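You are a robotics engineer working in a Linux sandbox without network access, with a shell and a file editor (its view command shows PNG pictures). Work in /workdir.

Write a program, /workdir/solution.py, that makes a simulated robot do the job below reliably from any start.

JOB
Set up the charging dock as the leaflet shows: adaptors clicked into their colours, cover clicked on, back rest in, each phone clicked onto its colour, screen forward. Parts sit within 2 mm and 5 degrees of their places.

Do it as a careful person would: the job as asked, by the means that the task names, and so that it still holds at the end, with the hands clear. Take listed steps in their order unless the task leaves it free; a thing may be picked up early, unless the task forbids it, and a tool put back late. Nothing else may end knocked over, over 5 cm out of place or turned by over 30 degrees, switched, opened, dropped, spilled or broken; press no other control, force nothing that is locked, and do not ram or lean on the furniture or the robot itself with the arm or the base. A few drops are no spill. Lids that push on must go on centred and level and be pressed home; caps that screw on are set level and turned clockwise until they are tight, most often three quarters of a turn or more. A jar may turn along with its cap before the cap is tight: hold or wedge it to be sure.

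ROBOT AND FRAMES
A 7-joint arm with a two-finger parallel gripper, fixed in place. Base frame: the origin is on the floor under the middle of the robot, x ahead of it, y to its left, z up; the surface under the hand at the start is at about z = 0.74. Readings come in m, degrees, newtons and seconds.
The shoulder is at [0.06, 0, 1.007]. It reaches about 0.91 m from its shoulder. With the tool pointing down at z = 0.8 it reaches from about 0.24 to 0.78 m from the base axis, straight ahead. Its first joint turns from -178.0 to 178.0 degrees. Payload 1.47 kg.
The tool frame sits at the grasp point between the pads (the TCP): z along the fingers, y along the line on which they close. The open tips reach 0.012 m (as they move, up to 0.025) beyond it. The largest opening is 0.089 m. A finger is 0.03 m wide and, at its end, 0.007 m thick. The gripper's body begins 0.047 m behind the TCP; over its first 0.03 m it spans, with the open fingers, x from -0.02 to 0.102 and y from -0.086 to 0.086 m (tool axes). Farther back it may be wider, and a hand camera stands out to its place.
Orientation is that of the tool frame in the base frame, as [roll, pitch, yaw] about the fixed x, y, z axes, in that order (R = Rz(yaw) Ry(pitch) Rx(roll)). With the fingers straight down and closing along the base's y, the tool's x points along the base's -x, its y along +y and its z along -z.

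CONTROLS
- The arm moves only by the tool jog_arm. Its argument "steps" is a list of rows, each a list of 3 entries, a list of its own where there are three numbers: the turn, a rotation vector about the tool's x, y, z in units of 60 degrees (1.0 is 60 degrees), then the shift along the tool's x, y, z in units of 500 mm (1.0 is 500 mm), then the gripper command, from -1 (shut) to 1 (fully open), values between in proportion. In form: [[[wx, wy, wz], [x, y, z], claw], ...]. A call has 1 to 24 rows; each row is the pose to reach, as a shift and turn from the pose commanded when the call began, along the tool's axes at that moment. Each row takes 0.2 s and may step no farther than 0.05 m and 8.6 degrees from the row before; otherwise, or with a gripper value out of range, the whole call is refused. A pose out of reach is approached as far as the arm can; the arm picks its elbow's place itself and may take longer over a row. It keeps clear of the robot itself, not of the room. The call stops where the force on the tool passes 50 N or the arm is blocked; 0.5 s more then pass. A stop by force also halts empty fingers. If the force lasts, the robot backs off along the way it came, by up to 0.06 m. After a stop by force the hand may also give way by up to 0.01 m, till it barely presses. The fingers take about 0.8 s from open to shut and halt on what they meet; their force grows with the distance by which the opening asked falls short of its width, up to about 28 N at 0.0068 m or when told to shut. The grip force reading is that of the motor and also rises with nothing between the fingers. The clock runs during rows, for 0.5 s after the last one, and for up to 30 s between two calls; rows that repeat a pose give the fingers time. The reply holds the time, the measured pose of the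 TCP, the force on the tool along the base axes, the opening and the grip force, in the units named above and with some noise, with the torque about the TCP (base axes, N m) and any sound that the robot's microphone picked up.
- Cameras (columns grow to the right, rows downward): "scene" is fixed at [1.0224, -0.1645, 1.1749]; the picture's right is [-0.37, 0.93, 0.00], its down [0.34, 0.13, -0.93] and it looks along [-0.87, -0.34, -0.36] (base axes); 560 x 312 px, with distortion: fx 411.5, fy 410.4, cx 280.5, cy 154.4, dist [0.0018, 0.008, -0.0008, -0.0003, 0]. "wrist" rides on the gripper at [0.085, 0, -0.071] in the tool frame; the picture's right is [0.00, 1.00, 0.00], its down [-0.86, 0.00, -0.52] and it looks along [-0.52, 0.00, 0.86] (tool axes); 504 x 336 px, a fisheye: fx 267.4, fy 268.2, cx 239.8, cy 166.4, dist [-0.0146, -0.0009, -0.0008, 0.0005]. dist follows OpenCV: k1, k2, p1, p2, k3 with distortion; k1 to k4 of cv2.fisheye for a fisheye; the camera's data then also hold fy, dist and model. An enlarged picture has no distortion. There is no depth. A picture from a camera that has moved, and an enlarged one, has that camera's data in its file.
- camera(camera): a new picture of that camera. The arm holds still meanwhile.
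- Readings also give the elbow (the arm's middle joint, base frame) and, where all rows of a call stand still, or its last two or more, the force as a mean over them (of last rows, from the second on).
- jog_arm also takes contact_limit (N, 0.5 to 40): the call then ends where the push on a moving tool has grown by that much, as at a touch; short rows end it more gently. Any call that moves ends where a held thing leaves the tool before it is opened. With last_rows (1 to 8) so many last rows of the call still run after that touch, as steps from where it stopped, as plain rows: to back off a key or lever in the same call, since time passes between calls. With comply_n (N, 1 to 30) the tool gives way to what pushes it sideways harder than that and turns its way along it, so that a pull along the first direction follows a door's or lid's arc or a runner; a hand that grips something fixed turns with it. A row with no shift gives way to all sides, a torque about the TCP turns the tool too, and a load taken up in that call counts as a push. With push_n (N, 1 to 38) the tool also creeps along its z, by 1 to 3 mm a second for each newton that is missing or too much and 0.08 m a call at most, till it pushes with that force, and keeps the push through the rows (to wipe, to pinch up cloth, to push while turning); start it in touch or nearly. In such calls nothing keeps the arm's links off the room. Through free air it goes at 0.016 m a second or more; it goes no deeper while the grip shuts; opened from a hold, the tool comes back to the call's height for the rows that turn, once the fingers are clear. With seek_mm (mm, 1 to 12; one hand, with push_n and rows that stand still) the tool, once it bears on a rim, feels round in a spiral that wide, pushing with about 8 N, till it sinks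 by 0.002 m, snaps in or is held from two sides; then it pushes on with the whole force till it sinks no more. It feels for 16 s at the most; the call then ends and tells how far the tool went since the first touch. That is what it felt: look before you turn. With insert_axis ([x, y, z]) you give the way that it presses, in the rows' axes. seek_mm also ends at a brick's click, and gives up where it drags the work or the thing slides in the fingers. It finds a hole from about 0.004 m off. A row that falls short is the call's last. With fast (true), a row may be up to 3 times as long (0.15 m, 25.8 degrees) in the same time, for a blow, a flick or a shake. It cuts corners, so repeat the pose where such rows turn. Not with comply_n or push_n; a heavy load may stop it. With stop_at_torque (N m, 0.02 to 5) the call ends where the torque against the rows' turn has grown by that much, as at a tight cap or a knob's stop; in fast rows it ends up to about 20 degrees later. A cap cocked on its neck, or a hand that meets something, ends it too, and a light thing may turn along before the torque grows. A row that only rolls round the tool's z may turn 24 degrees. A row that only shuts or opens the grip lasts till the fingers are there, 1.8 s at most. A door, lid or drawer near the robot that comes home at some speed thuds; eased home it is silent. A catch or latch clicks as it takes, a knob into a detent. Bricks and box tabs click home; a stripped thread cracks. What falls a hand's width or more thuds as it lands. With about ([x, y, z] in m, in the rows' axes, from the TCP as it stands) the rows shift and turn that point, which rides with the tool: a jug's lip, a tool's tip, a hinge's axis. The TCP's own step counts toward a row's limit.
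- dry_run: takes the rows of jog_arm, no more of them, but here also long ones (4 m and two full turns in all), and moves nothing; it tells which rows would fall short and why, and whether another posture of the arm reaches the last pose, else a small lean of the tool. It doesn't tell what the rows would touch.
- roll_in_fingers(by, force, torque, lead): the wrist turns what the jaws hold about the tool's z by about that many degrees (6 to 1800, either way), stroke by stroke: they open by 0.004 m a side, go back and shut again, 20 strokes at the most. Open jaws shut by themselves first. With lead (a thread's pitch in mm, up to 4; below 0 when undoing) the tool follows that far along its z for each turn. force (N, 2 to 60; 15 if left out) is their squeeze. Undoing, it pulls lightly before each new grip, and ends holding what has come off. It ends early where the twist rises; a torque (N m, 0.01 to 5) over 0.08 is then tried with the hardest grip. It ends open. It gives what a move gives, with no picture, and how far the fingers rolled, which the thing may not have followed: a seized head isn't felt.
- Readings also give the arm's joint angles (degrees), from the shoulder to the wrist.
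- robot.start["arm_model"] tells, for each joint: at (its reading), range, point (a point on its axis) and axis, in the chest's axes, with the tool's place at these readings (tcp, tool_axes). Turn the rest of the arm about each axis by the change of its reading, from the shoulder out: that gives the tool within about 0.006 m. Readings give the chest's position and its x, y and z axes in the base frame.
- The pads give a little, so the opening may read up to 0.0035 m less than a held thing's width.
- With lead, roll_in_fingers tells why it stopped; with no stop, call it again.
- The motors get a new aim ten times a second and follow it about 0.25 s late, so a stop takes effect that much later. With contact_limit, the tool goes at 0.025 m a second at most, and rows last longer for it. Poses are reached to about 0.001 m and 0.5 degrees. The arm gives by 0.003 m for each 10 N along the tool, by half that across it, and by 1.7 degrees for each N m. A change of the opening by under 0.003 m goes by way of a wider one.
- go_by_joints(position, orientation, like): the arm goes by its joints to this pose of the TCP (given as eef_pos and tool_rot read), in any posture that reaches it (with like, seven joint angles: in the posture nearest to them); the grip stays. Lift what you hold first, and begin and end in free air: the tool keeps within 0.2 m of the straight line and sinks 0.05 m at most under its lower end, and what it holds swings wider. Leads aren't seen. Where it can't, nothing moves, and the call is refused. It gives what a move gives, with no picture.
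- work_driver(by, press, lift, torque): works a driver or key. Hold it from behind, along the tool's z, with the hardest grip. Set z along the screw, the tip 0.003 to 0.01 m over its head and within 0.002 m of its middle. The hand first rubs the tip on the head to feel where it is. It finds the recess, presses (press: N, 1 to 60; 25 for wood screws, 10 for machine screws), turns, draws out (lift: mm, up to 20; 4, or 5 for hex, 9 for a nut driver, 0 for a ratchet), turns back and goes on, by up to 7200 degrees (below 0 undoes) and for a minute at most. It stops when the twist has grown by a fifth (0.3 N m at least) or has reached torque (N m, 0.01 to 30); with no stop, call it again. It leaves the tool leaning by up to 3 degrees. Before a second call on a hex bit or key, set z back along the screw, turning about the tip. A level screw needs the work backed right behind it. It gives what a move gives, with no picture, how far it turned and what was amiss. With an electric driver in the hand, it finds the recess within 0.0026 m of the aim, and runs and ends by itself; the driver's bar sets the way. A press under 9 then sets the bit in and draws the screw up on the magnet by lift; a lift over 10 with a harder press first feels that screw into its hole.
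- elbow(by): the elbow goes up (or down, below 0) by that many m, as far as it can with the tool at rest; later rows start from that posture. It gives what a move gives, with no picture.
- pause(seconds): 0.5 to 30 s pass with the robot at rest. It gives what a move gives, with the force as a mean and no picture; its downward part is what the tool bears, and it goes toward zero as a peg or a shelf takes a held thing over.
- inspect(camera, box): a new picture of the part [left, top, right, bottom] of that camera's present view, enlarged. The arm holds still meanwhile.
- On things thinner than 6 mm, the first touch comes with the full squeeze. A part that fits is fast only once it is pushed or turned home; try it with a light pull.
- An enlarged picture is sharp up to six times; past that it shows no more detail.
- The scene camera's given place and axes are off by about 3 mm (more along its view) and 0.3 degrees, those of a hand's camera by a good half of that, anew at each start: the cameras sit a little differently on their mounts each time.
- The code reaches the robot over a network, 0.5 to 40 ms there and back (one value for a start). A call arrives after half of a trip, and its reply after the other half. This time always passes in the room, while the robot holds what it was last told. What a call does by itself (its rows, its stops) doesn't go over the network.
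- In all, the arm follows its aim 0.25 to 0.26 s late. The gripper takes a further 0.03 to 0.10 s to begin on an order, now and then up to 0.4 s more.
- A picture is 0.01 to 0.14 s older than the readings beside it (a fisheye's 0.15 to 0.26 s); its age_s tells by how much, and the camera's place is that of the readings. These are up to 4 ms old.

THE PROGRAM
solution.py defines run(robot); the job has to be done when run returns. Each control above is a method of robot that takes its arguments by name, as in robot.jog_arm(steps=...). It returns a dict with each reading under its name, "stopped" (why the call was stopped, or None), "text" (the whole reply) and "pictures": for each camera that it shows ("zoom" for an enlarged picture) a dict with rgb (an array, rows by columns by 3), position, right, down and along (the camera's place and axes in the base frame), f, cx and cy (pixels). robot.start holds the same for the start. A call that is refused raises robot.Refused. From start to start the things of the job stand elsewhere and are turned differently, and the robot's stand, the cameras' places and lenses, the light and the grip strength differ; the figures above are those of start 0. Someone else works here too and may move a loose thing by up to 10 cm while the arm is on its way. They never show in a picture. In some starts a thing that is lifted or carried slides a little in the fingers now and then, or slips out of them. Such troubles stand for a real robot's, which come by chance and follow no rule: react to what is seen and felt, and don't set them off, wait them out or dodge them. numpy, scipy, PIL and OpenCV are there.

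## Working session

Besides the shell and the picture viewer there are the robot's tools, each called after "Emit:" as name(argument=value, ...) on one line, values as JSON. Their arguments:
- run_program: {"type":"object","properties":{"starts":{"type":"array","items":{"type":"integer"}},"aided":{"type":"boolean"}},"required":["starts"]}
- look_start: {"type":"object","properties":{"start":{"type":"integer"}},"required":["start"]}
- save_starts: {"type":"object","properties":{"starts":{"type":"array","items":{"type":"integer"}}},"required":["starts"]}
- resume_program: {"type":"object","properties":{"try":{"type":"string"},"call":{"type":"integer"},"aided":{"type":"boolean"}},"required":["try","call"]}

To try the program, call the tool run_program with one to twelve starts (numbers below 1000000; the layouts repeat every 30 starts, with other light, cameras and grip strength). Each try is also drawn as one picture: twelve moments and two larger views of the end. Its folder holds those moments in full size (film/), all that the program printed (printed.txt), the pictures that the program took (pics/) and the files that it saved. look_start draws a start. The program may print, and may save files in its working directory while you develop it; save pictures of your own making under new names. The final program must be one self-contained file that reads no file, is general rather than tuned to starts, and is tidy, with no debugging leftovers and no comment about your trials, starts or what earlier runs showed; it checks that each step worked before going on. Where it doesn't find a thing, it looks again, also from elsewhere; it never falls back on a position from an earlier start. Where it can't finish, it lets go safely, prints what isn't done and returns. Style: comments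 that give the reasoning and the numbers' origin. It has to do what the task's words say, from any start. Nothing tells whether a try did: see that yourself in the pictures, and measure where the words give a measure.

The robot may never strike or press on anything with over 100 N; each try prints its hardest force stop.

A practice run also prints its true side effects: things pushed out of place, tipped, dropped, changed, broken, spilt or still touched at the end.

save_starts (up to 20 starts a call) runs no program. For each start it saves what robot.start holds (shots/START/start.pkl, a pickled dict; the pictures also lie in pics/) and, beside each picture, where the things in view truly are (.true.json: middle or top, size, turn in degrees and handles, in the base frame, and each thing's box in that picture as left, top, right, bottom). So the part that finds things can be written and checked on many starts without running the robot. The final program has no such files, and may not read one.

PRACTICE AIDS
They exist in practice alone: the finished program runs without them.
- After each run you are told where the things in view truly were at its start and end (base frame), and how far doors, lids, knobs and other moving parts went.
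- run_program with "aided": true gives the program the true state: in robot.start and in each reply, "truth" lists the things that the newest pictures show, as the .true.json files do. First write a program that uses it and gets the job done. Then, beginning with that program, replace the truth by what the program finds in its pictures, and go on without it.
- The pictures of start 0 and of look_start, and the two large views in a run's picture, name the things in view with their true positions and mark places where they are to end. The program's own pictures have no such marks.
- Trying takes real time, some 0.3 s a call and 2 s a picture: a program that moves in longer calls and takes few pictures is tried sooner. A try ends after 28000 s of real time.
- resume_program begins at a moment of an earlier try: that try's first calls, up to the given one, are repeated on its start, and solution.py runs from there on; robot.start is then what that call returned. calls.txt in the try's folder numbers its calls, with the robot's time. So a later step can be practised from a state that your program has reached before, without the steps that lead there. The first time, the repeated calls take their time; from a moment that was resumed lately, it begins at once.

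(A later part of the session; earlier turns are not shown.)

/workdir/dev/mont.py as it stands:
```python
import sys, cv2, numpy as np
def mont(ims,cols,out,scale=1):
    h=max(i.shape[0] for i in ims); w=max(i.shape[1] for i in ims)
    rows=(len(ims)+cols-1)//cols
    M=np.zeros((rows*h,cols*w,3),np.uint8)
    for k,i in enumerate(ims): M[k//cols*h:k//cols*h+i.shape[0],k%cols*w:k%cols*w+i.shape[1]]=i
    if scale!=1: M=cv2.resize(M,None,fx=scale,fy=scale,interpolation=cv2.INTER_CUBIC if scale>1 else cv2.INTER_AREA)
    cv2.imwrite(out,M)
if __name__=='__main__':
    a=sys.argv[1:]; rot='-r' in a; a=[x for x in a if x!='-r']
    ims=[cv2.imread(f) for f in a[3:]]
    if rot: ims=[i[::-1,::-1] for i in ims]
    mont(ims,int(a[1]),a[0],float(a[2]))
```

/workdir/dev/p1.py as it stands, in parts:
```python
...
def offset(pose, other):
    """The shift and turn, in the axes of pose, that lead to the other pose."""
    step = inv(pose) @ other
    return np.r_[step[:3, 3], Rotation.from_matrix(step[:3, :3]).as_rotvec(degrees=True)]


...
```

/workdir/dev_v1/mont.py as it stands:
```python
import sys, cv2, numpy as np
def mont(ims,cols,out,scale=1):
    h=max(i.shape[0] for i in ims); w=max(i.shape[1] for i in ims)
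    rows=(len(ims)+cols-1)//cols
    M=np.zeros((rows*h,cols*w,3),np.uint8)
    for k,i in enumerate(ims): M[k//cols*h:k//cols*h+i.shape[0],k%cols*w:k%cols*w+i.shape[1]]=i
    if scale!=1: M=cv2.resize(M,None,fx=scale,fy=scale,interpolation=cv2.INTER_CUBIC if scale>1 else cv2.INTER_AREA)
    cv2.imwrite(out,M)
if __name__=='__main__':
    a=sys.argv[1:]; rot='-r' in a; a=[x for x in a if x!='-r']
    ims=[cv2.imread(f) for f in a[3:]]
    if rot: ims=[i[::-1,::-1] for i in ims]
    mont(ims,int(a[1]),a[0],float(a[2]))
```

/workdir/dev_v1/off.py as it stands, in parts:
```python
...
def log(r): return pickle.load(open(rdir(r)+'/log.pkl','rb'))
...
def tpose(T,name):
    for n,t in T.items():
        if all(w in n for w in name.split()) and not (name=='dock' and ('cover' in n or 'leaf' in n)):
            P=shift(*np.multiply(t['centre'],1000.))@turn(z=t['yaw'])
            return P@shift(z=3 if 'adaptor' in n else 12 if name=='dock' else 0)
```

```bash
cd /workdir; cat dev/p4.py
```

```text
# ---------------------------------------------------------------------------- the workplace

MARGIN = 11.0                      # room left on fast ways: rough places, cut corners, the arm's lag
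SLIDE = 12.0                       # how far a carried part may slide down in the fingers unnoticed


class Bench:
    """What is known of the workplace, and the ways of finding it out and moving about in it."""

    def __init__(self, arm):
        self.arm = arm
        self.adaptors = [adaptor(colour) for colour in SOCKETS]
        self.cover, self.back_rest = cover(), back_rest()
        # The camera mostly rides on the red side, so that side stays free for longest.
        self.phones = [phone(colour) for colour in reversed(SOCKETS)]
        self.parts = [*self.adaptors, self.cover, self.back_rest, *self.phones]
        self.calibrated = False
        self.dock = None
        self.board = None          # the dock's frame as it first stood; the holders stay there
        self.held = None           # the part in the hand
        self.hold = None           # its pose in the tool's frame

    def where(self, part):
        if part is self.held:
            return self.arm.tool @ self.hold
        return self.dock @ part.seat if part.fitted else part.pose

    def bodies(self, *without):
        return [part.bounds(self.where(part)) for part in self.parts
                if part not in without and self.where(part) is not None]

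    def obstacles(self, without=None):
        # A missing part may stand anywhere, so the table counts as that much higher.
        table = max([-DOCK_HEIGHT - BOARD_THICKNESS] + [
            part.stored + part.half[2] + part.above for part in self.parts if self.where(part) is None])
        return [box(self.board, (-2000, -2000, -500), (2000, 2000, table)),
                box(self.board @ LEAFLET, (-220, 0, 0), (220, 150, 330)),
                box(self.dock, (-DOCK_HALF[0], -DOCK_HALF[1], -DOCK_HEIGHT), (*DOCK_HALF, 0)),
                *(box(part.home, *part.holder) for part in self.parts
                  if part.home is not None and part.holder),
                *self.bodies(without, self.held)]

    def clearance(self, tools, opening=None, without=None, sag=SLIDE):
        """The least gap between the hand, with what it holds, and the room at these poses."""
        moving = hand_boxes(self.arm.opening if opening is None else opening)
        if self.held:
            moving.append(self.held.bounds(self.hold, sag))
        poses = np.concatenate([np.asarray(tools) @ at for at, _ in moving])
        halves = np.repeat([half for _, half in moving], len(tools), axis=0)
        return min(gaps(poses, halves, thing).min() for thing in self.obstacles(without))

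    def clear_above(self, place):
        """The lowest polar place straight above this one that is well clear of the room."""
        places = [place + [0, 0, rise, 0, 0, 0] for rise in range(0, 250, 5)]
        return next((p for p in places if self.clearance([self.arm.tool_at(p)]) > MARGIN + 1), places[-1])

    def route(self, goal):
        """The legs of the lowest free way to the goal, or None: straight up, across, straight
        down. Where the arm is too short for that, the way across is drawn in toward it."""
        arm = self.arm
        start, end = arm.here(), arm.polar(goal)
        if abs(end[3]) > ROLL_LIMIT or not arm.reaches([goal], 7):
            return None
        out, over = self.clear_above(start), self.clear_above(end)
        if self.clearance(arm.way(over, end, 10), sag=0) < 2:
            return None
        detours = itertools.product(range(0, 320, 20), (0, 50, 100, 160))
        for rise, inward in sorted(detours, key=lambda detour: detour[0] + detour[1] / 3):
            level = min(out[2], over[2]) + rise
            high = [np.r_[p[0] - inward, p[1], max(p[2], level), p[3:]] for p in (out, over)]
            stops = [out, *high, over]
            across = np.vstack([arm.way(a, b, 10) for a, b in zip(stops, stops[1:])])
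            if arm.reaches(across, 5) and self.clearance(across) > MARGIN:
                stops = [start, *high, end] if inward == 0 else [start, *stops, end]
                return [arm.way(a, b, 36) for a, b in zip(stops, stops[1:]) if norm(b - a) > 0.5]
        return None

    def travel(self, *goals):
        """Goes to the first of the goals to which there is a free way."""
        legs = next((legs for legs in map(self.route, goals) if legs is not None), None)
        if legs is None:
            raise Setback("there is no free way")
        for leg in legs:
            if not self.arm.follow(leg):
                raise Setback("the arm was stopped on its way")
            if self.clearance([self.arm.tool]) > MARGIN:
                self.arm.untwist()

    def aim(self, target, distance, yaw, lean):
        """Points the hand camera at the target, with the hand turned by yaw from the dock; a
        lean of 31 degrees makes it look straight down. Where that is too far, the hand swings
        about the target toward the shoulder."""
        tool = turn(z=heading(self.dock[:, 0]) + yaw) @ DOWN @ turn(y=lean)
        tool = shift(*(target - placed(tool @ self.arm.mount, (0, 0, distance)))) @ tool
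        pivot = shift(*target) @ turn(z=heading(target - self.arm.shoulder))
        self.travel(*(raised(pivot @ turn(y=-swing) @ inv(pivot) @ tool, rise)
                      for swing in range(0, 46, 5) for rise in (0, 25, 50)))

    # ------------------------------------------------------------------------ the dock

    def dock_marks(self):
        """The labels, and the patches that nothing covers yet."""
        return DOCK_LABELS + [patch for patch, part in zip(DOCK_PATCHES, self.adaptors)
                              if not part.fitted]

    def look_at_dock(self):
        return self.arm.look(placed(self.dock, np.vstack([m.points for m in self.dock_marks()])))

    def measure_dock(self, reaches=(3, 1.5, 0.7)):
        """Renews the dock's place from a picture; tells whether it was seen there."""
        height = 0.2 if self.calibrated else 5
        pose, share = fit([self.look_at_dock()], self.dock_marks(), self.dock,
                          [4, 4, height, 0.05, 0.05, 2], reaches, self.bodies())
        if share > 0.55:
            self.dock = shift(*pose[:2, 3], self.dock[2, 3]) @ turn(z=heading(pose[:, 0]))
        return share > 0.55

    def spot_dock(self):
        """The dock's rough pose. Walls may stand close by, so the hand only turns where it is."""
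        arm, z = self.arm, TABLE_Z + BOARD_THICKNESS + DOCK_HEIGHT
        guess = dock_guess(View(arm.call("camera", camera="scene")["pictures"]["scene"]), z)
        for roll in (np.clip(arm.here()[3], -120, 120), 110, 55, 0, -55, -110):
            arm.roll_to(roll)
            arm.untwist()
            guess = dock_guess(arm.look(), z) if guess is None else guess
            if guess is not None:
                self.dock = self.board = guess
                return
        raise Setback("the dock is not to be seen")

    def find_dock(self):
        """Looks for the dock from above, around where it was last seen."""
        around = self.dock
        for x, y in ((0, -30), (-80, -100), (80, -100)):
            self.aim(placed(around, (x, y, 0)), 330, 180, 20)
            guess = dock_guess(self.arm.look(), around[2, 3])
            if guess is not None:
                self.dock = guess
                if self.measure_dock((8, 5, 3, 1.5, 0.7)):
                    return
                self.dock = around
        raise Setback("the dock is not to be seen")

    def calibrate(self):
        """The camera sits some 2 mm off its given place. Three views of the dock's marks with
        the hand turned and leant differently tell that error apart from the dock's own place."""
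        self.spot_dock()
        self.find_dock()
        arm, marks, views = self.arm, self.dock_marks(), []
        for yaw, lean in ((180, 31), (90, 0), (0, 10)):
            self.aim(placed(self.dock, (0, -15, 0)), 255, yaw, lean)
            views.append(self.look_at_dock())

        def errors(by):
            for view in views:
                view.mount = moved(arm.mount, by[:6])
            return np.concatenate([misses(view, moved(self.dock, by[6:]), found)
                                   for view, found in zip(views, edges)])

        x = np.zeros(12)
        for reach in (6, 4, 2, 1, 0.6):
            edges = [find_edges(view, marks, moved(self.dock, x[6:]), reach) for view in views]
            x = robust_solve(errors, x, [3, 3, 3, 0.3, 0.3, 0.3, 9, 9, 9, 0.02, 0.02, 3], reach, 1.3)
            on_edge = np.mean(np.abs(errors(x)) < 1)
        if on_edge < 0.75:
            raise Setback("the views of the dock disagree")
        arm.mount = moved(arm.mount, x[:6])
        self.dock = self.board = moved(self.dock, x[6:])
        self.calibrated = True

    # ------------------------------------------------------------------------ the loose parts

    def guesses(self, view, part):
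        """Rough poses that the picture suggests for a part, off the dock and the leaflet."""
        z = self.board[2, 3] + part.stored
        if part is self.cover:
            poses = cover_guesses(view, z + part.half[2])
        else:
            # These parts look alike both ways round, but for a phone's screen (see find_screens).
            poses = [pose @ turn(z=180 * (pose[:, 0] @ self.board[:, 0] < 0))
                     for pose in solid_guesses(view, part, z)]
        return [pose for pose in poses
                if np.any(np.abs(offset(self.dock, pose)[:2]) > DOCK_HALF)
                and offset(self.board, pose)[1] < LEAFLET[1, 3]
                and norm(offset(self.board, pose)[:2]) < 520]

    def stances(self, part, guess):
        """A part that has left its holder stands on the board or on the table: the guess, slid
        to each of these along the line on which it was seen."""
        if part.holder is None or part.home is None or norm(offset(part.home, guess)[:2]) < 4:
            return [guess]
        on_board = self.board[2, 3] - DOCK_HEIGHT + part.below + part.half[2]
        ray = guess[:3, 3] - part.eye
        return [shift(*ray * (z - guess[2, 3]) / ray[2]) @ guess
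                for z in (on_board, on_board - BOARD_THICKNESS)]

    def measure(self, part, guess, reaches):
        """Renews a part's pose from an enlarged picture; it is missing if not near the guess."""
        view = self.arm.look(part.corners(guess))
        blockers = self.bodies(part) + ([box(guess, *part.holder)] if part.sunk else [])
        pose, share = max((fit([view], part.shapes, stance, part.play, reaches, blockers)
                           for stance in self.stances(part, guess)), key=lambda result: result[1])
        part.pose, part.eye = (pose if share > 0.45 else None), view.pose[:3, 3]

    def survey(self, wanted):
        """Looks down on the room round the dock, and from further places while a part is missing."""
        wanted = [part for part in wanted if part.pose is None]
        for x, y, yaw in ((-130, -55, 90), (150, -55, 90), (0, -200, 90), (-260, 20, 180),
                          (240, -130, 180), (-220, -180, 90), (0, 50, 180)):
            missing = [part for part in wanted if part.pose is None]
            if not missing:
                break
            self.aim(placed(self.board, (x, y, 0)), 330, yaw, 25)
            self.arm.open_to(FULL_OPENING)
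            view = self.arm.look()
            for part in missing:
                for guess in self.guesses(view, part)[:3]:
                    if part.pose is None:
                        part.eye = view.pose[:3, 3]
                        self.measure(part, guess, (8, 4, 2, 1))
                part.home = part.pose if part.home is None else part.home
        self.find_screens([part for part in wanted if part in self.phones and part.pose is not None])

    def find_screens(self, phones):
        """Looks at the phones from the front: a screen is dark, a back has the case's colour."""
        if phones:
            centre = np.mean([part.pose[:3, 3] for part in phones], axis=0)
            self.aim(centre - 170 * self.board[:3, 1], 280, 90, 31)
            view = self.arm.look()
        for part in phones:
            face = [(x, -part.half[1], z) for x in (-16, 0, 16) for z in (0, 12, 24, 36)]
            colours = view.sample(view.project(placed(part.pose, face)))
            if np.median(strength(colours, part.colour)) > 0.6:
                part.pose = part.pose @ turn(z=180)


# ---------------------------------------------------------------------------- the job

TRIES = 6
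LIGHT_PUSH = 7.0                   # clearly a touch, yet too little to drag the loose dock


class Job(Bench):

    def plan_grip(self, part):
        """The plainest grip (the tool in the part's frame) that is free and within reach both
        where the part lies and at its seat. Far places need the wrist leant toward the robot."""
        arm, seat = self.arm, self.dock @ part.seat
        choices = itertools.product((0, 180), (0, 10, 20, 25, 30, 35), part.grips)
        for flip, lean, along in sorted(choices, key=lambda c: c[0] / 20 + c[1] + abs(c[2]) / 2):
            # A leant finger is moved over so that its low corner still lies on the part.
            tips = part.tips + FINGER_HALF_WIDTH * np.sin(np.radians(lean))
            grip = (turn(z=flip) @ shift(along - lean / 5, 0, tips) @ turn(z=180) @ DOWN
                    @ turn(y=lean) @ shift(z=-tip_reach(part.thickness)))
            tools = [raised(pose @ grip, rise) for pose in (self.where(part), seat)
                     for rise in np.linspace(0, part.lift, 4)]
            if (arm.reaches(tools) and all(abs(arm.polar(tool)[3]) < ROLL_LIMIT - 2 for tool in tools)
                    and self.clearance(tools, part.opening, part) > 0.8):
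                return grip
        raise Setback("there is no free grip")

    def grasp(self, part):
        """Shuts the fingers on a part, after a last look at it from just above."""
        arm = self.arm
        grip = self.plan_grip(part)
        arm.open_to(part.opening)
        self.travel(raised(self.where(part) @ grip, part.hover))
        if not part.fitted:
            self.measure(part, part.pose, (5, 3, 1.5, 0.7))
        pose = self.where(part)
        if pose is None:
            raise Setback("it is not where it was")

        arm.glide(raised(pose @ grip, part.hover - 10))
        if not arm.creep(pose @ grip, (0, 0, 10), (0, 0, tip_reach(part.thickness))):
            raise Setback("the fingers met something")
        arm.open_to(0)
        # The pads have centred and squared it; what is left of the arm's error stays in the hold.
        error = offset(inv(grip), inv(arm.tool) @ pose)
        self.held, self.hold = part, moved(inv(grip), error * [1, 0, 1, 0, 1, 0])
        self.check_hold()

    def check_hold(self):
        """The opening tells whether the part is still there; soft pads may read 3.5 mm less."""
        part = self.held
        if not -min(3.5, part.thickness / 2) < self.arm.opening - part.thickness < 1.5:
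            self.held = part.pose = None
            self.arm.open_to(part.opening)
            raise Setback("it is not between the fingers")

    def measure_hold(self):
        """Looks whether the part has slid in the fingers. The camera sees it poorly there, so
        only clear changes count."""
        part, pose = self.held, self.where(self.held)
        view = self.arm.look(part.corners(pose))
        self.check_hold()
        fits = [fit([view], part.shapes, raised(pose, -slide), [1, 0.2, 1.5, 0.2, 1, 0.2], (2, 1, 0.6))
                for slide in range(0, 19, 3)]
        seen, share = max(fits, key=lambda result: result[1])
        if share > 0.55:
            change = offset(pose, seen)
            clear = np.abs(change) > [1.8, np.inf, 2, np.inf, 1.5, np.inf]
            self.hold = moved(self.hold, change * clear)

    def push_home(self, unloaded, found=False):
        """Lowers the held part in small steps that give way to side forces; tells whether it went
        home. Unless the seat is known to be found, the whole push is used only well inside it."""
        arm, part = self.arm, self.held
        seat_z = (self.dock @ part.seat)[2, 3]
        for _ in range(25):
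            self.check_hold()
            load, height = arm.force - unloaded, self.where(part)[2, 3] - seat_z
            home = arm.sound == "snap" if part.latches else height < part.entry / 2
            inside = found or height < part.entry - 2
            if home:
                enough = LIGHT_PUSH if part.latches else 3.0
            else:
                enough = part.push if inside else LIGHT_PUSH
            if load[2] > enough or height < -6:
                break
            # The arm gives by 0.15 mm for each newton across it; the readings are good to 1 N.
            arm.nudge((*0.3 * (load[:2] - np.clip(load[:2], -1, 1)), -2.5))
        # The push is eased to 4 N, so that the hand does not spring down as it lets go. A pull,
        # though, would undo the click.
        arm.nudge((0, 0, 0.45 * (load[2] - 4)))
        return home

    def insert(self, part, attempt):
        arm = self.arm
        self.travel(self.dock @ shift(*part.stage) @ part.seat @ inv(self.hold))
        self.measure_hold()
        if not self.measure_dock():
            self.find_dock()
            raise Setback("the dock was not where it had been")

        # A later attempt lines up higher, in case the part hangs lower than it was seen to.
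        height = part.entry + (3 if attempt == 0 else 3 + SLIDE)
        goal = self.dock @ part.seat @ inv(self.hold)
        foot = placed(self.hold, (0, 0, -part.half[2] - part.below))
        # A phone comes from the front, so as not to brush the back rest.
        forward = -self.dock[:3, 1] * (part in self.phones)
        if not arm.creep(shift(*0.3 * forward) @ raised(goal, height), 4 * forward + (0, 0, 10), foot):
            raise Setback("it met something over its seat")
        arm.nudge((0, 0, 0))
        unloaded, arm.sound = arm.force, None
        arm.glide(raised(arm.tool, -height - 1), 2, contact_limit=3)
        if self.push_home(unloaded):
            return
        # Missing the seat once may be chance; if it happens again, the hand feels for it.
        if attempt > 0:
            arm.jog([arm.tool] * 2, push_n=LIGHT_PUSH + 1, seek_mm=3, insert_axis=(-arm.tool[2, :3]).tolist())
            arm.glide(shift(*placed(arm.tool, foot) - placed(goal, foot)) @ goal, 2)
            if self.push_home(unloaded, found=True):
                return
        raise Setback("it did not go home")

    def let_go(self):
        arm, part = self.arm, self.held
        part.pose, self.held = self.where(part), None
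        arm.open_to(part.opening)
        arm.glide(raised(arm.tool, part.hover))

    def install(self, part, attempt):
        if self.held:
            self.arm.rest()
            self.check_hold()
        else:
            self.survey([part])
            if part.pose is None:
                raise Setback("it is not to be seen")
            self.grasp(part)
        self.arm.glide(raised(self.arm.tool, part.sunk + 12), 8)
        self.insert(part, attempt)
        part.fitted = True
        self.let_go()

    def mend(self, kind):
        """A pop tells that a latch has let go, but not which. The parts of this kind are pushed
        home again, the last one first, until one snaps."""
        for part in reversed(self.parts):
            if self.arm.sound == "pop" and part.fitted and part.kind == kind:
                self.grasp(part)
                self.arm.nudge((0, 0, 0))
                self.push_home(self.arm.force)
                self.let_go()
        if self.arm.sound == "pop":
            raise Setback("a latch has let go")

    def lean_of_rest(self):
        """How far the back rest's top stands behind its place. Seen from just behind its plane,
        its white rear edge shows against the dark cover."""
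        rest = self.back_rest
        rear = Mark((0, 0, rest.half[2]), rest.half[:2], 5, "white", "+y")
        self.aim(placed(self.dock @ rest.seat, (0, 4, rest.half[2])), 220, 180, 25)
        if not self.measure_dock():
            self.find_dock()
            raise Setback("the dock was not where it had been")
        seat = self.dock @ rest.seat
        view = self.arm.look(placed(seat, rear.points))
        pixels = find_edges(view, [rear], seat @ shift(y=2), 3.2, self.bodies(rest))[1]
        pixels = pixels[np.isfinite(pixels[:, 0])]
        if len(pixels) < 15:
            raise Setback("it is not to be seen")
        return np.median(placed(inv(seat), view.on_level(pixels, seat[2, 3] + rest.half[2]))[:, 1]) - rest.half[1]

    def set_rest_upright(self):
        """The back rest is loose in its slot. Brushed by a phone, it tips back by 3 degrees and
        stays so, with its middle 2 mm off. The shut fingers then bring its top forward from
        behind, till it falls upright by itself."""
        arm, rest = self.arm, self.back_rest
        if self.lean_of_rest() < 2.3:
            return
        arm.open_to(0)
        # The finger's edge comes between two phones, 6 mm under the top. The hand leans back as
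        # far as the arm's length allows, which keeps its knuckles off the phones.
        edge, back = (-FINGER_HALF_WIDTH, 0, tip_reach(0)), self.dock[:3, 1]
        tools = [self.dock @ rest.seat @ shift(x, rest.half[1], rest.half[2] - 6) @ turn(z=90) @ DOWN
                 @ turn(y=-lean) @ inv(shift(*edge)) for lean in (10, 6, 2) for x in (-39, 39)]
        tool = next((tool for tool in tools if self.route(shift(*12 * back) @ tool)), tools[-1])
        self.travel(shift(*12 * back) @ tool)
        arm.creep(shift(*1.3 * back) @ tool, 8 * back, edge)
        arm.glide(shift(*12 * back) @ tool)
        raise Setback("it leant back")

    def persist(self, name, step):
        """Repeats a step, which is told the number of its attempt, until it works."""
        for attempt in range(TRIES):
            try:
                return step(attempt)
            except Setback as setback:
                print(f"{name}, attempt {attempt + 1}: {setback}")
        raise Setback(f"{name}: no success in {TRIES} attempts")

    def work(self):
        self.persist("dock", lambda _: self.calibrate())
        self.persist("survey", lambda _: self.survey(self.parts))
        for part in self.parts:
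            self.persist(part.name, lambda attempt: self.install(part, attempt))
            self.persist(part.name, lambda _: self.mend(part.kind))
        self.persist(self.back_rest.name, lambda _: self.set_rest_upright())
        self.persist("phones", lambda _: self.mend("phone"))

    def withdraw(self):
        """Sets down what the hand holds where it came from, and lifts the hand clear."""
        arm, part = self.arm, self.held
        if part:
            if not part.fitted:
                self.travel(raised(part.pose @ inv(self.hold), part.lift))
                arm.glide(raised(arm.tool, -part.lift - 2), 2, contact_limit=3)
            self.let_go()
        if self.dock is not None:
            arm.glide(arm.tool_at(self.clear_above(arm.here())))


def run(robot):
    job = Job(Arm(robot))
    try:
        job.work()
    except Setback as setback:
        print(f"Gave up. {setback}")
        print("Not fitted:", ", ".join(part.name for part in job.parts if not part.fitted) or "nothing")
    try:
        job.withdraw()
    except Setback as setback:
        print(f"The hand could not withdraw: {setback}")
```

```bash
cd /workdir; cat dev/hooks.py; cat dev/off.py; cat dev/exp_head.py; cat dev/build.sh dev/lg.sh; cat dev/plan.py; cat dev/fits.py
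```

```text
# ============================ development hooks (not in the final file)
import pickle, time, traceback, sys
np.set_printoptions(precision=1, suppress=True, linewidth=170, legacy='1.25')
_T={}; _LOG=[]; _J=[None]; _N=[0]; _t0=time.time()
def _tp(name):
    for n,t in _T.items():
        if all(w in n for w in name.replace('dark cover','cover').split()) and not (name=='dock' and ('cover' in n or 'leaf' in n)):
            c=np.multiply(t['centre'],1000.); P=shift(*c)@turn(z=t['yaw'])
            if 'adaptor' in n: P=P@shift(z=3)
            if name=='dock': P=P@shift(z=12)
            return P,t['tilt']
    return None,None
def _vs(name,pose):
    P,tilt=_tp(name)
    return '' if P is None or pose is None else f'TRUE-ERR {offset(P,pose).round(1).tolist()} tilt {tilt}'
def _loc(pose):
    b=_J[0].board
    return None if pose is None or b is None else offset(b,pose).round(1).tolist()
class _Robot:
    def __init__(s,r): s.r=r; s.start=r.start; s.Refused=r.Refused; s.truth(r.start)
    def truth(s,rep):
        for t in rep.get('truth') or []: _T[t['name']]=t
    def __getattr__(s,n):
        f=getattr(s.r,n)
        def g(**k):
            rep=f(**k); _N[0]+=1; s.truth(rep)
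            if k.get('camera')=='scene': _LOOKS.append(dict(n=_N[0],view={'fisheye':False},board=None,truth={}))
            ex=[l for l in rep['text'].split('\n') if l.startswith(('heard','stopped')) or 'out of reach' in l or 'seek' in l or 'left' in l]
            if n=='go_by_joints': print(f'    [{_N[0]}] untwist',_Robot.last['joint angles'] if hasattr(_Robot,'last') else '','->',rep['joint angles'])
            if 0: print(f'    [{_N[0]}] elbow',_Robot.last['joint angles'],'->',rep['joint angles'],rep['t']-_Robot.last['t'],(np.subtract(rep['eef_pos'],_Robot.last['eef_pos'])*1000).round(1))
            if ex: print(f'    [{_N[0]}]',*[e[:110] for e in ex])
            if 'elbow' in rep: _Robot.last=rep
            if 'left the tool' in rep['text']:
                j=_J[0]; p=j.held; print('SLIP',p.name,'hand at',_loc(toolof(rep)@j.hold),'call',_N[0])
                for dt in (0,):
                    if dt: s.r.pause(seconds=dt)
                    r2=s.r.camera(camera='scene'); _N[0]+=1; s.truth(r2); _LOOKS.append(dict(n=_N[0],view={'fisheye':False},board=None,truth={})); print('   now at',_loc(_tp(p.name)[0]),_tp(p.name)[1])
            return rep
        return g
_fit=fit
def fit(views,shapes,guess,spread,reaches,blockers=()):
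    pose,share=_fit(views,shapes,guess,spread,reaches,blockers)
    name=next((p.name for p in _J[0].parts if p.shapes is shapes),'dock'); v=views[-1]
    who=sys._getframe(1).f_code.co_name
    if who=='<genexpr>': who='measure'
    if who!='measure_hold': print(f'  [{_N[0]}] {who} {name} share {share:.2f} d',offset(guess,pose).round(1).tolist(),_vs(name,pose))
    meta={k:x for k,x in v.__dict__.items() if k!='rgb'}
    _LOG.append(dict(n=_N[0],who=who,name=name,view=meta,guess=guess,pose=pose,share=share,spread=spread,reaches=reaches,blockers=list(blockers),true=_tp(name),nshapes=len(shapes)))
    return pose,share
def _wrap(cls,n,after=None,before=None):
    f=getattr(cls,n)
    def g(s,*a,**k):
        if before: before(s,*a,**k)
        r=f(s,*a,**k)
        if after: after(s,r,*a,**k)
        return r
    setattr(cls,n,g)
_wrap(Job,'__init__',lambda s,r,*a:_J.__setitem__(0,s))
_LOOKS=[]
_wrap(Arm,'look',lambda s,v,*a:_LOOKS.append(dict(n=_N[0],view={k:x for k,x in v.__dict__.items() if k!='rgb'},board=_J[0].board,truth=dict(_T))))
_wrap(Job,'calibrate',lambda s,r:print(f'[{_N[0]}] calibrated',offset(inv(toolof0(s))@View(s.arm.lens).given,s.arm.mount).round(2).tolist(),_vs('dock',s.dock)))
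def toolof0(s): return toolof(s.arm.robot.start)
def toolof(st):
    T=shift(*np.multiply(st['eef_pos'],1000)); T[:3,:3]=Rotation.from_euler('xyz',st['tool_rot'],degrees=True).as_matrix(); return T
_wrap(Job,'grasp',before=lambda s,p:print(f'[{_N[0]}] PICK {p.name}',_loc(p.pose)))
_wrap(Job,'insert',before=lambda s,p,k:print(f'[{_N[0]}] PLACE {p.name} w {s.arm.opening:.1f}'))
_wrap(Job,'plan_grip',lambda s,g,p:print('  grip',g[:3,3].round(0).tolist(),'flip',int(g[0,0]>0),'lean',round(np.degrees(np.arccos(-g[2,2])))))
def _ends(s,r,*a,**k):
    L=_Robot.last; p=s.arm.here()
    if abs(p[3]-s.arm.joints[6])>30 or abs(s.arm.joints[2])>30: print(f'    [{_N[0]}] posture',L['joint angles'],L['elbow'],p.round(0).tolist())
_wrap(Job,'travel',_ends)
def _nud(s,r,by):
    j=_J[0]
    if j.held: print(f'    [{_N[0]}] nudge',np.round(by,1).tolist(),'off',offset(j.dock@j.held.seat,j.where(j.held)).round(1).tolist(),'F',(j.dock[:3,:3].T@s.force).round(1).tolist())
_wrap(Arm,'nudge',_nud)
_wrap(Arm,'creep',lambda s,r,g,st,p:print(f'    [{_N[0]}] creep',r,(_J[0].dock[:3,:3].T@(placed(s.tool,p)-placed(g,p))).round(1).tolist(),offset(g,s.tool)[3:].round(1).tolist()))
_H=[None]
def _mh(s,r):
    p=s.held; es=[e for e in _LOG if e['n']==_N[0]]; old=s.arm.tool@_H[0]; b=max(es,key=lambda e:e['share'])
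    print(f'  [{_N[0]}] hold {p.name}',[round(float(e['share']),2) for e in es],'best',offset(old,b['pose']).round(1).tolist(),'used',offset(_H[0],s.hold).round(1).tolist(),_vs(p.name,s.where(p)))
_wrap(Job,'measure_hold',_mh,lambda s:_H.__setitem__(0,s.hold))
_wrap(Job,'lean_of_rest',lambda s,r:print(f'[{_N[0]}] lean {r:.1f}',_vs('back rest',s.dock@s.back_rest.seat)) or print(f'lean {r:.1f}'))
def _fs(s,r,ps):
    if ps:
        v=View.__new__(View); v.__dict__.update(_V[0].__dict__)
        print(f'[{_N[0]}] screens',[(round(float(np.median(strength(v.sample(v.project(placed(p.pose,[(x,-5.3,z) for x in (-16,0,16) for z in (0,12,24,36)]))),p.colour))),2),round(_loc(p.pose)[5])) for p in ps])
_V=[None]; _wrap(Arm,'look',lambda s,v,*a:_V.__setitem__(0,v)); _wrap(Job,'find_screens',_fs)
_run=run
def run(robot):
    out=sys.stdout; sys.stdout=open('log.txt','w')
    try: _run(_Robot(robot))
    except Exception: traceback.print_exc(file=sys.stdout)
    finally:
        pickle.dump(dict(fits=_LOG,looks=_LOOKS),open('log.pkl','wb')); print('calls',_N[0],'real',round(time.time()-_t0))
        sys.stdout.close(); sys.stdout=out; print(*[l for l in open('log.txt') if l[0] not in ' [' or 'now at' in l][-8:],sep='')
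import sys,pickle,glob,json,time; sys.path.insert(0,'/workdir/dev')
exec(''.join(open(f'/workdir/dev/p{i}.py').read() for i in (1,2,3,4)))
from mont import mont
np.set_printoptions(precision=2,suppress=True,linewidth=170,legacy='1.25')
def toolof(p,rot):
    T=shift(*np.multiply(p,1000)); T[:3,:3]=Rotation.from_euler('xyz',rot,degrees=True).as_matrix(); return T
def overlay(v,shapes,pose,reach=0.5,blockers=(),k=1,tag=''):
    im=cv2.resize(v.rgb[...,::-1].astype(np.uint8),None,fx=k,fy=k,interpolation=cv2.INTER_CUBIC)
    e=find_edges(v,shapes,pose,reach,blockers)
    if len(e[0]):
      for u,m in zip(v.project(placed(pose,e[0])),misses(v,pose,e)):
        u=(u+.5)*k-.5; cv2.circle(im,(int(u[0]*16),int(u[1]*16)),14,(255,255,0) if abs(m)<1.2 else (255,0,255),-1,cv2.LINE_AA,4)
    cv2.putText(im,tag,(5,18),0,0.6,(0,255,255),2)
    return im
def rdir(r):
    r=str(r).split('s'); return glob.glob(f'/workdir/runs/{int(r[0]):03d}_start'+(r[1] if r[1:] else '*'))[0]
import functools
@functools.cache
def log(r): return pickle.load(open(rdir(r)+'/log.pkl','rb'))
def picfile(r,n):
    fs=sorted((x for x in glob.glob(rdir(r)+'/pics/*.png') if '/000_' not in x),key=lambda x:int(x.split('/')[-1].split('_')[0]))
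    ns=[l['n'] for l in log(r)['looks']]; return fs[len(fs)-len(ns):][ns.index(int(n))]
def view(r,e):
    f=picfile(r,e['n'])
    v=View.__new__(View); v.__dict__.update(e['view']); v.rgb=cv2.imread(f)[...,::-1].astype(np.float32); return v
PARTS={p.name:p for p in [*map(adaptor,SOCKETS),cover(),back_rest(),*map(phone,SOCKETS)]}
def shapes_of(e): return PARTS[e['name']].shapes if e['name']!='dock' else (DOCK_LABELS+DOCK_PATCHES[6-e['nshapes']:])
def tpose(T,name):
    for n,t in T.items():
        if all(w in n for w in name.split()) and not (name=='dock' and ('cover' in n or 'leaf' in n)):
            P=shift(*np.multiply(t['centre'],1000.))@turn(z=t['yaw'])
            return P@shift(z=3 if 'adaptor' in n else 12 if name=='dock' else 0)

np.set_printoptions(precision=1,suppress=True,linewidth=170,legacy='1.25')
class X(Arm):
    def __init__(s,robot,claw,D):
        s.robot,s.claw,s.clicked,s.D=robot,claw,False,D; s.note(robot.start); s.shoulder=np.array([60,0,1007.])
    def note(s,r): Arm.note(s,r); s.r=r
    def log(s,tag):
        ex=[l[:60] for l in s.r['text'].split('\n') if l.startswith(('heard','stopped'))]
        B=s.D[:3,:3].T
        print(tag,offset(s.D@turn(z=180)@DOWN,s.tool)[3:].round(1).tolist(),placed(inv(s.D),s.tool[:3,3]).round(1).tolist(),'F',(B@s.force).round(1).tolist(),'T',(B@s.r['wrist_torque']).round(2).tolist(),*ex)
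    def truth(s,*names):
        r=s.robot.camera(camera='scene')
        for t in r['truth']:
            if any(n in t['name'] for n in names): print('   ',t['name'],placed(inv(s.D),np.multiply(t['centre'],1000)).round(0).tolist(),t['yaw'],t['tilt'],t['foot_top_z'])
    def n(s,*d): s.nudge(s.D[:3,:3]@np.array(d,float))
#!/bin/sh
cd /workdir/dev; cat p1.py p2.py p3.py p4.py > ../solution.py
[ "$1" = dev ] && cat hooks.py >> ../solution.py
python3 -c "exec(open('/workdir/solution.py').read())" && wc -l ../solution.py
#!/bin/sh
# lg.sh run start [tail]
cat /workdir/runs/$(printf %03d $1)_start$2/log.txt | sed 's/TRUE-ERR/T/; s/, /,/g; s/-0\.0/0/g; s/0\.0/0/g; s/the force on the tool changed by.*/contact/' | cut -c1-190 | tail -${3:-1000}
# offline planner test with a teleporting arm
exec(open('/workdir/dev/off.py').read())
import multiprocessing as mp
def truth(k):
    T={}
    for f in glob.glob(f'/workdir/shots/{k}/**/*.true.json',recursive=True):
        d=json.load(open(f)); d=d if isinstance(d,list) else d.get('things',d)
        for t in d: T[t['name']]=t
    return T
class Fake(Arm):
    def __init__(s,st):
        s.note(st); s.shoulder=np.multiply(st['chest position'],1000)+[60,0,0]; s.lens=st['pictures']['wrist']; s.mount=inv(s.tool)@View(s.lens).given; s.legs=0
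    def follow(s,tools,**o):
        for t in tools:
            st=offset(s.tool,t); assert norm(st[:3])<50 and norm(st[3:])<8.6,st
            s.tool=t; s.joints[6]=s.polar(t,s.joints[6])[3]
        s.legs+=1; return True
    def untwist(s): pass
    def open_to(s,o): s.opening=o
HOME={'red adaptor':(-215,50),'green adaptor':(-215,-70),'blue adaptor':(-215,-10),'white back rest':(0,98),'blue phone':(232,-10),'green phone':(195,-88),'red phone':(269,68)}
def one(k):
    st=pickle.load(open(f'/workdir/shots/{k}/start.pkl','rb')); T=truth(k); a=Fake(st); j=Job(a); out=[]; t0=time.time()
    D=tpose(T,'dock')
    if D is None:
        D=next((tpose(T,n.replace('white ',''))@shift(-h[0],-h[1]) for n,h in HOME.items() if tpose(T,n.replace('white ','')) is not None),None)
        if D is None: return f'{k} no truth'
        D[2,3]=772
    j.dock=j.board=D
    def tr(tag,f):
        try: return f()
        except Setback as e: out.append(f'FAIL {tag}: {e}')
    a.roll_to(np.clip(a.here()[3],-120,120))
    tr('find',lambda:j.aim(placed(D,(0,-30,0)),330,180,20))
    for yaw,lean in ((180,31),(90,0),(0,10)): tr('cal',lambda:j.aim(placed(D,(0,-15,0)),255,yaw,lean))
    for x,y,yaw in ((-130,-55,90),(150,-55,90),(0,-200,90),(-260,20,180),(240,-130,180),(-220,-180,90),(0,50,180)): tr(f'sv{x}',lambda:j.aim(placed(D,(x,y,0)),330,yaw,25))
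    for p in j.parts:
        p.pose=p.home=D@shift(*HOME[p.name],p.stored) if p.name in HOME else tpose(T,'cover')
    c=np.mean([p.pose[:3,3] for p in j.phones],axis=0); tr('screens',lambda:j.aim(c-170*D[:3,1],280,90,31))
    for p in j.parts:
        if p.pose is None: out.append('no cover truth'); p.fitted=True; continue
        g=tr(p.name,lambda:j.plan_grip(p))
        if g is None: p.fitted=True; continue
        lean=round(np.degrees(np.arccos(-g[2,2])))
        if lean or g[0,0]>0: out.append(f'{p.name[:1]}{p.kind[:2]}:{lean}{"f"*int(g[0,0]>0)}')
        a.opening=p.opening; tr('hover '+p.name,lambda:j.travel(raised(p.pose@g,p.hover)))
        sv=a.tool.copy(),a.joints.copy(),p.pose; p.pose=None
        tr('lost '+p.name,lambda:j.aim(placed(D,(-130,-55,0)),330,90,25)); a.tool,a.joints,p.pose=sv
        a.glide(p.pose@g); a.opening=p.thickness; j.held,j.hold=p,inv(g); a.glide(raised(a.tool,p.sunk+12))
        tr('stage '+p.name,lambda:j.travel(D@shift(*p.stage)@p.seat@g))
        sv=a.tool.copy(),a.joints.copy(); tr('finddock '+p.name,lambda:j.aim(placed(D,(0,-30,0)),330,180,20)); tr('back '+p.name,lambda:j.travel(raised(p.pose@g,p.lift))); a.tool,a.joints=sv
        a.glide(D@p.seat@g); p.fitted=True; j.let_go()
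    tr('final',lambda:j.aim(placed(D@j.back_rest.seat,(0,4,36)),220,180,25)); e=placed(inv(D)@a.tool@a.mount,(0,0,0))
    if abs(e[1]-12.2)>1: out.append(f'eye {e.round(0)}')
    j.lean_of_rest=lambda:4; a.creep=lambda *x:True
    try: j.set_rest_upright()
    except Setback as e:
        if 'leant' not in str(e): out.append(f'FAIL upright {e}')
    return f'{k} {time.time()-t0:.0f}s legs {a.legs} '+' | '.join(out)
if __name__=='__main__':
    with mp.Pool(2) as P:
        for l in P.imap(one,[int(x) for x in sys.argv[1:]] or range(30)): print(l)
exec(open('/workdir/dev/off.py').read())
# usage: fits.py cols scale run:n run:n ...
ims=[]
for a in sys.argv[3:]:
    r,n=a.split(':'); L=log(r); es=[e for e in L['fits'] if e['n']==int(n)]
    if es:
        e=es[0]; v=view(r,e); im=overlay(v,shapes_of(e),e['pose'],.6,e['blockers'],tag=f"{a} {e['name']} {e['share']:.2f}")
    else:
        im=cv2.imread(picfile(r,n)); cv2.putText(im,a,(5,18),0,0.6,(0,255,255),2)
    ims.append(im)
mont(ims,int(sys.argv[1]),'/workdir/dev/a.png',float(sys.argv[2]))
```

```bash
cd /workdir; ls runs; grep -H -E "SLIP|now at|attempt|left the tool" runs/*/log.txt | cut -c1-200
```

```text
002_start1
004_start14
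005_start14
006_start14
007_start14
008_start14
009_start14
010_start14
011_start14
012_start14
013_start14
014_start14
015_start0
015_start14
016_start14
017_start1
017_start11
017_start12
017_start2
017_start3
017_start4
017_start5
017_start8
018_start3
019_start3
020_start10
020_start13
020_start25
020_start4
020_start6
020_start7
020_start8
020_start9
021_start6
022_start25
023_start25
024_start25
025_start25
026_start6
027_start25
028_start1
028_start10
028_start11
028_start12
028_start25
028_start5
028_start6
028_start7
029_start1
runs/017_start1/log.txt:    [163] stopped in row 2: the held thing left the tool; the commanded pose is now the measured one
runs/017_start5/log.txt:    [87] stopped in row 4: the held thing left the tool; the commanded pose is now the measured one
runs/020_start7/log.txt:    [92] stopped in row 7: the held thing left the tool; the commanded pose is now the measured one
runs/020_start7/log.txt:SLIP green adaptor hand at [18.6, -47.6, 41.8, -0.1, 0.2, -0.1] t 94.5
runs/020_start7/log.txt:   now at [-90.1, -68.4, -4.0, -0.0, 0.0, -0.2] 0
runs/020_start7/log.txt:   now at [-90.1, -68.4, -4.0, -0.0, 0.0, -0.2] 0
runs/028_start1/log.txt:survey, attempt 1: the robot refused a move (it found no way there; nothing moved)
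runs/028_start1/log.txt:    [190] stopped in row 8: the held thing left the tool; the commanded pose is now the measured one
runs/028_start1/log.txt:SLIP blue adaptor hand at [58.3, -79.1, 46.8, 0.5, 0.2, -0.5] call 190
runs/028_start1/log.txt:   now at [-87.0, -76.2, -5.3, -0.0, -0.0, 0.1] 0
runs/028_start1/log.txt:blue adaptor, attempt 1: the arm was stopped on its way
runs/028_start1/log.txt:blue adaptor, attempt 2: it is not between the fingers
runs/028_start11/log.txt:    [143] stopped in row 8: the held thing left the tool; the commanded pose is now the measured one
runs/028_start11/log.txt:SLIP blue adaptor hand at [109.7, -90.0, 45.9, -0.1, -0.3, -0.2] call 143
runs/028_start11/log.txt:   now at [-1.9, -69.9, -12.2, -0.0, -0.0, -2.1] 90
runs/028_start11/log.txt:blue adaptor, attempt 1: the arm was stopped on its way
runs/028_start11/log.txt:blue adaptor, attempt 2: it is not between the fingers
runs/028_start11/log.txt:blue adaptor, attempt 3: the fingers met something
runs/028_start11/log.txt:blue adaptor, attempt 4: there is no free grip
runs/028_start11/log.txt:blue adaptor, attempt 5: there is no free grip
runs/028_start11/log.txt:blue adaptor, attempt 6: there is no free grip
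runs/028_start11/log.txt:Gave up. blue adaptor: no success in 6 attempts
runs/028_start6/log.txt:    [174] stopped in row 7: the held thing left the tool; the commanded pose is now the measured one
runs/028_start6/log.txt:SLIP dark cover hand at [11.8, -25.0, 54.1, 0.2, 0.1, 0.0] call 174
runs/028_start6/log.txt:   now at [13.4, -64.8, -4.2, -0.0, -0.0, -3.0] 46
runs/028_start6/log.txt:dark cover, attempt 1: the arm was stopped on its way
runs/028_start6/log.txt:dark cover, attempt 2: it is not between the fingers
runs/028_start6/log.txt:dark cover, attempt 3: it is not to be seen
runs/028_start6/log.txt:dark cover, attempt 4: it is not to be seen
runs/028_start6/log.txt:dark cover, attempt 5: it is not to be seen
runs/028_start6/log.txt:dark cover, attempt 6: it is not to be seen
runs/028_start6/log.txt:Gave up. dark cover: no success in 6 attempts
```

```bash
cd /workdir; ls runs/028_start11; cat runs/028_start11/printed.txt | tail -30; sed -n 135,146p runs/028_start11/calls.txt | cut -c1-220; nproc; free -g
```

```text
calls.txt
film
film.png
log.pkl
log.txt
pics
printed.txt
solution.py
blue adaptor, attempt 2: it is not between the fingers
blue adaptor, attempt 3: the fingers met something
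blue adaptor, attempt 4: there is no free grip
blue adaptor, attempt 5: there is no free grip
blue adaptor, attempt 6: there is no free grip
Gave up. blue adaptor: no success in 6 attempts
Not fitted: blue adaptor, dark cover, white back rest, blue phone, green phone, red phone
calls 169 real 288

135 126.6 s jog_arm
136 127.4 s jog_arm
137 128.1 s jog_arm
138 128.8 s jog_arm
139 129.9 s jog_arm
140 130.8 s jog_arm
141 131.8 s jog_arm
142 133.1 s jog_arm
143 135.4 s jog_arm
144 135.4 s camera
145 136.5 s pause
146 137.7 s jog_arm
2
               total        used        free      shared  buff/cache   available
Mem:               3           0           3           0           0           3
Swap:              0           0           0
```

```bash
cd /workdir
python3 dev/fits.py 3 0.9 28s11:159 28s11:160 28s11:164 28s6:182 28s6:195 28s6:196
python3 - <<'E'
exec(open('/workdir/dev/off.py').read())
for s in (1,5,6,7,10,11,12,25):
    L=log(f'28s{s}')['looks']; out=[]
    for name in ('cover','dock','back rest','red phone','green phone','blue phone'):
        last=None
        for l in L:
            P=tpose(l['truth'],name)
            if P is None: continue
            if last is not None and 3<norm(P[:3,3]-last[:3,3]) and l['n']<60: out.append((name,l['n'],offset(last,P).round(0).tolist()))
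            last=P
    print(s,out)
E
```

```text
1 []
5 []
6 []
7 []
10 []
11 []
12 []
25 []
```

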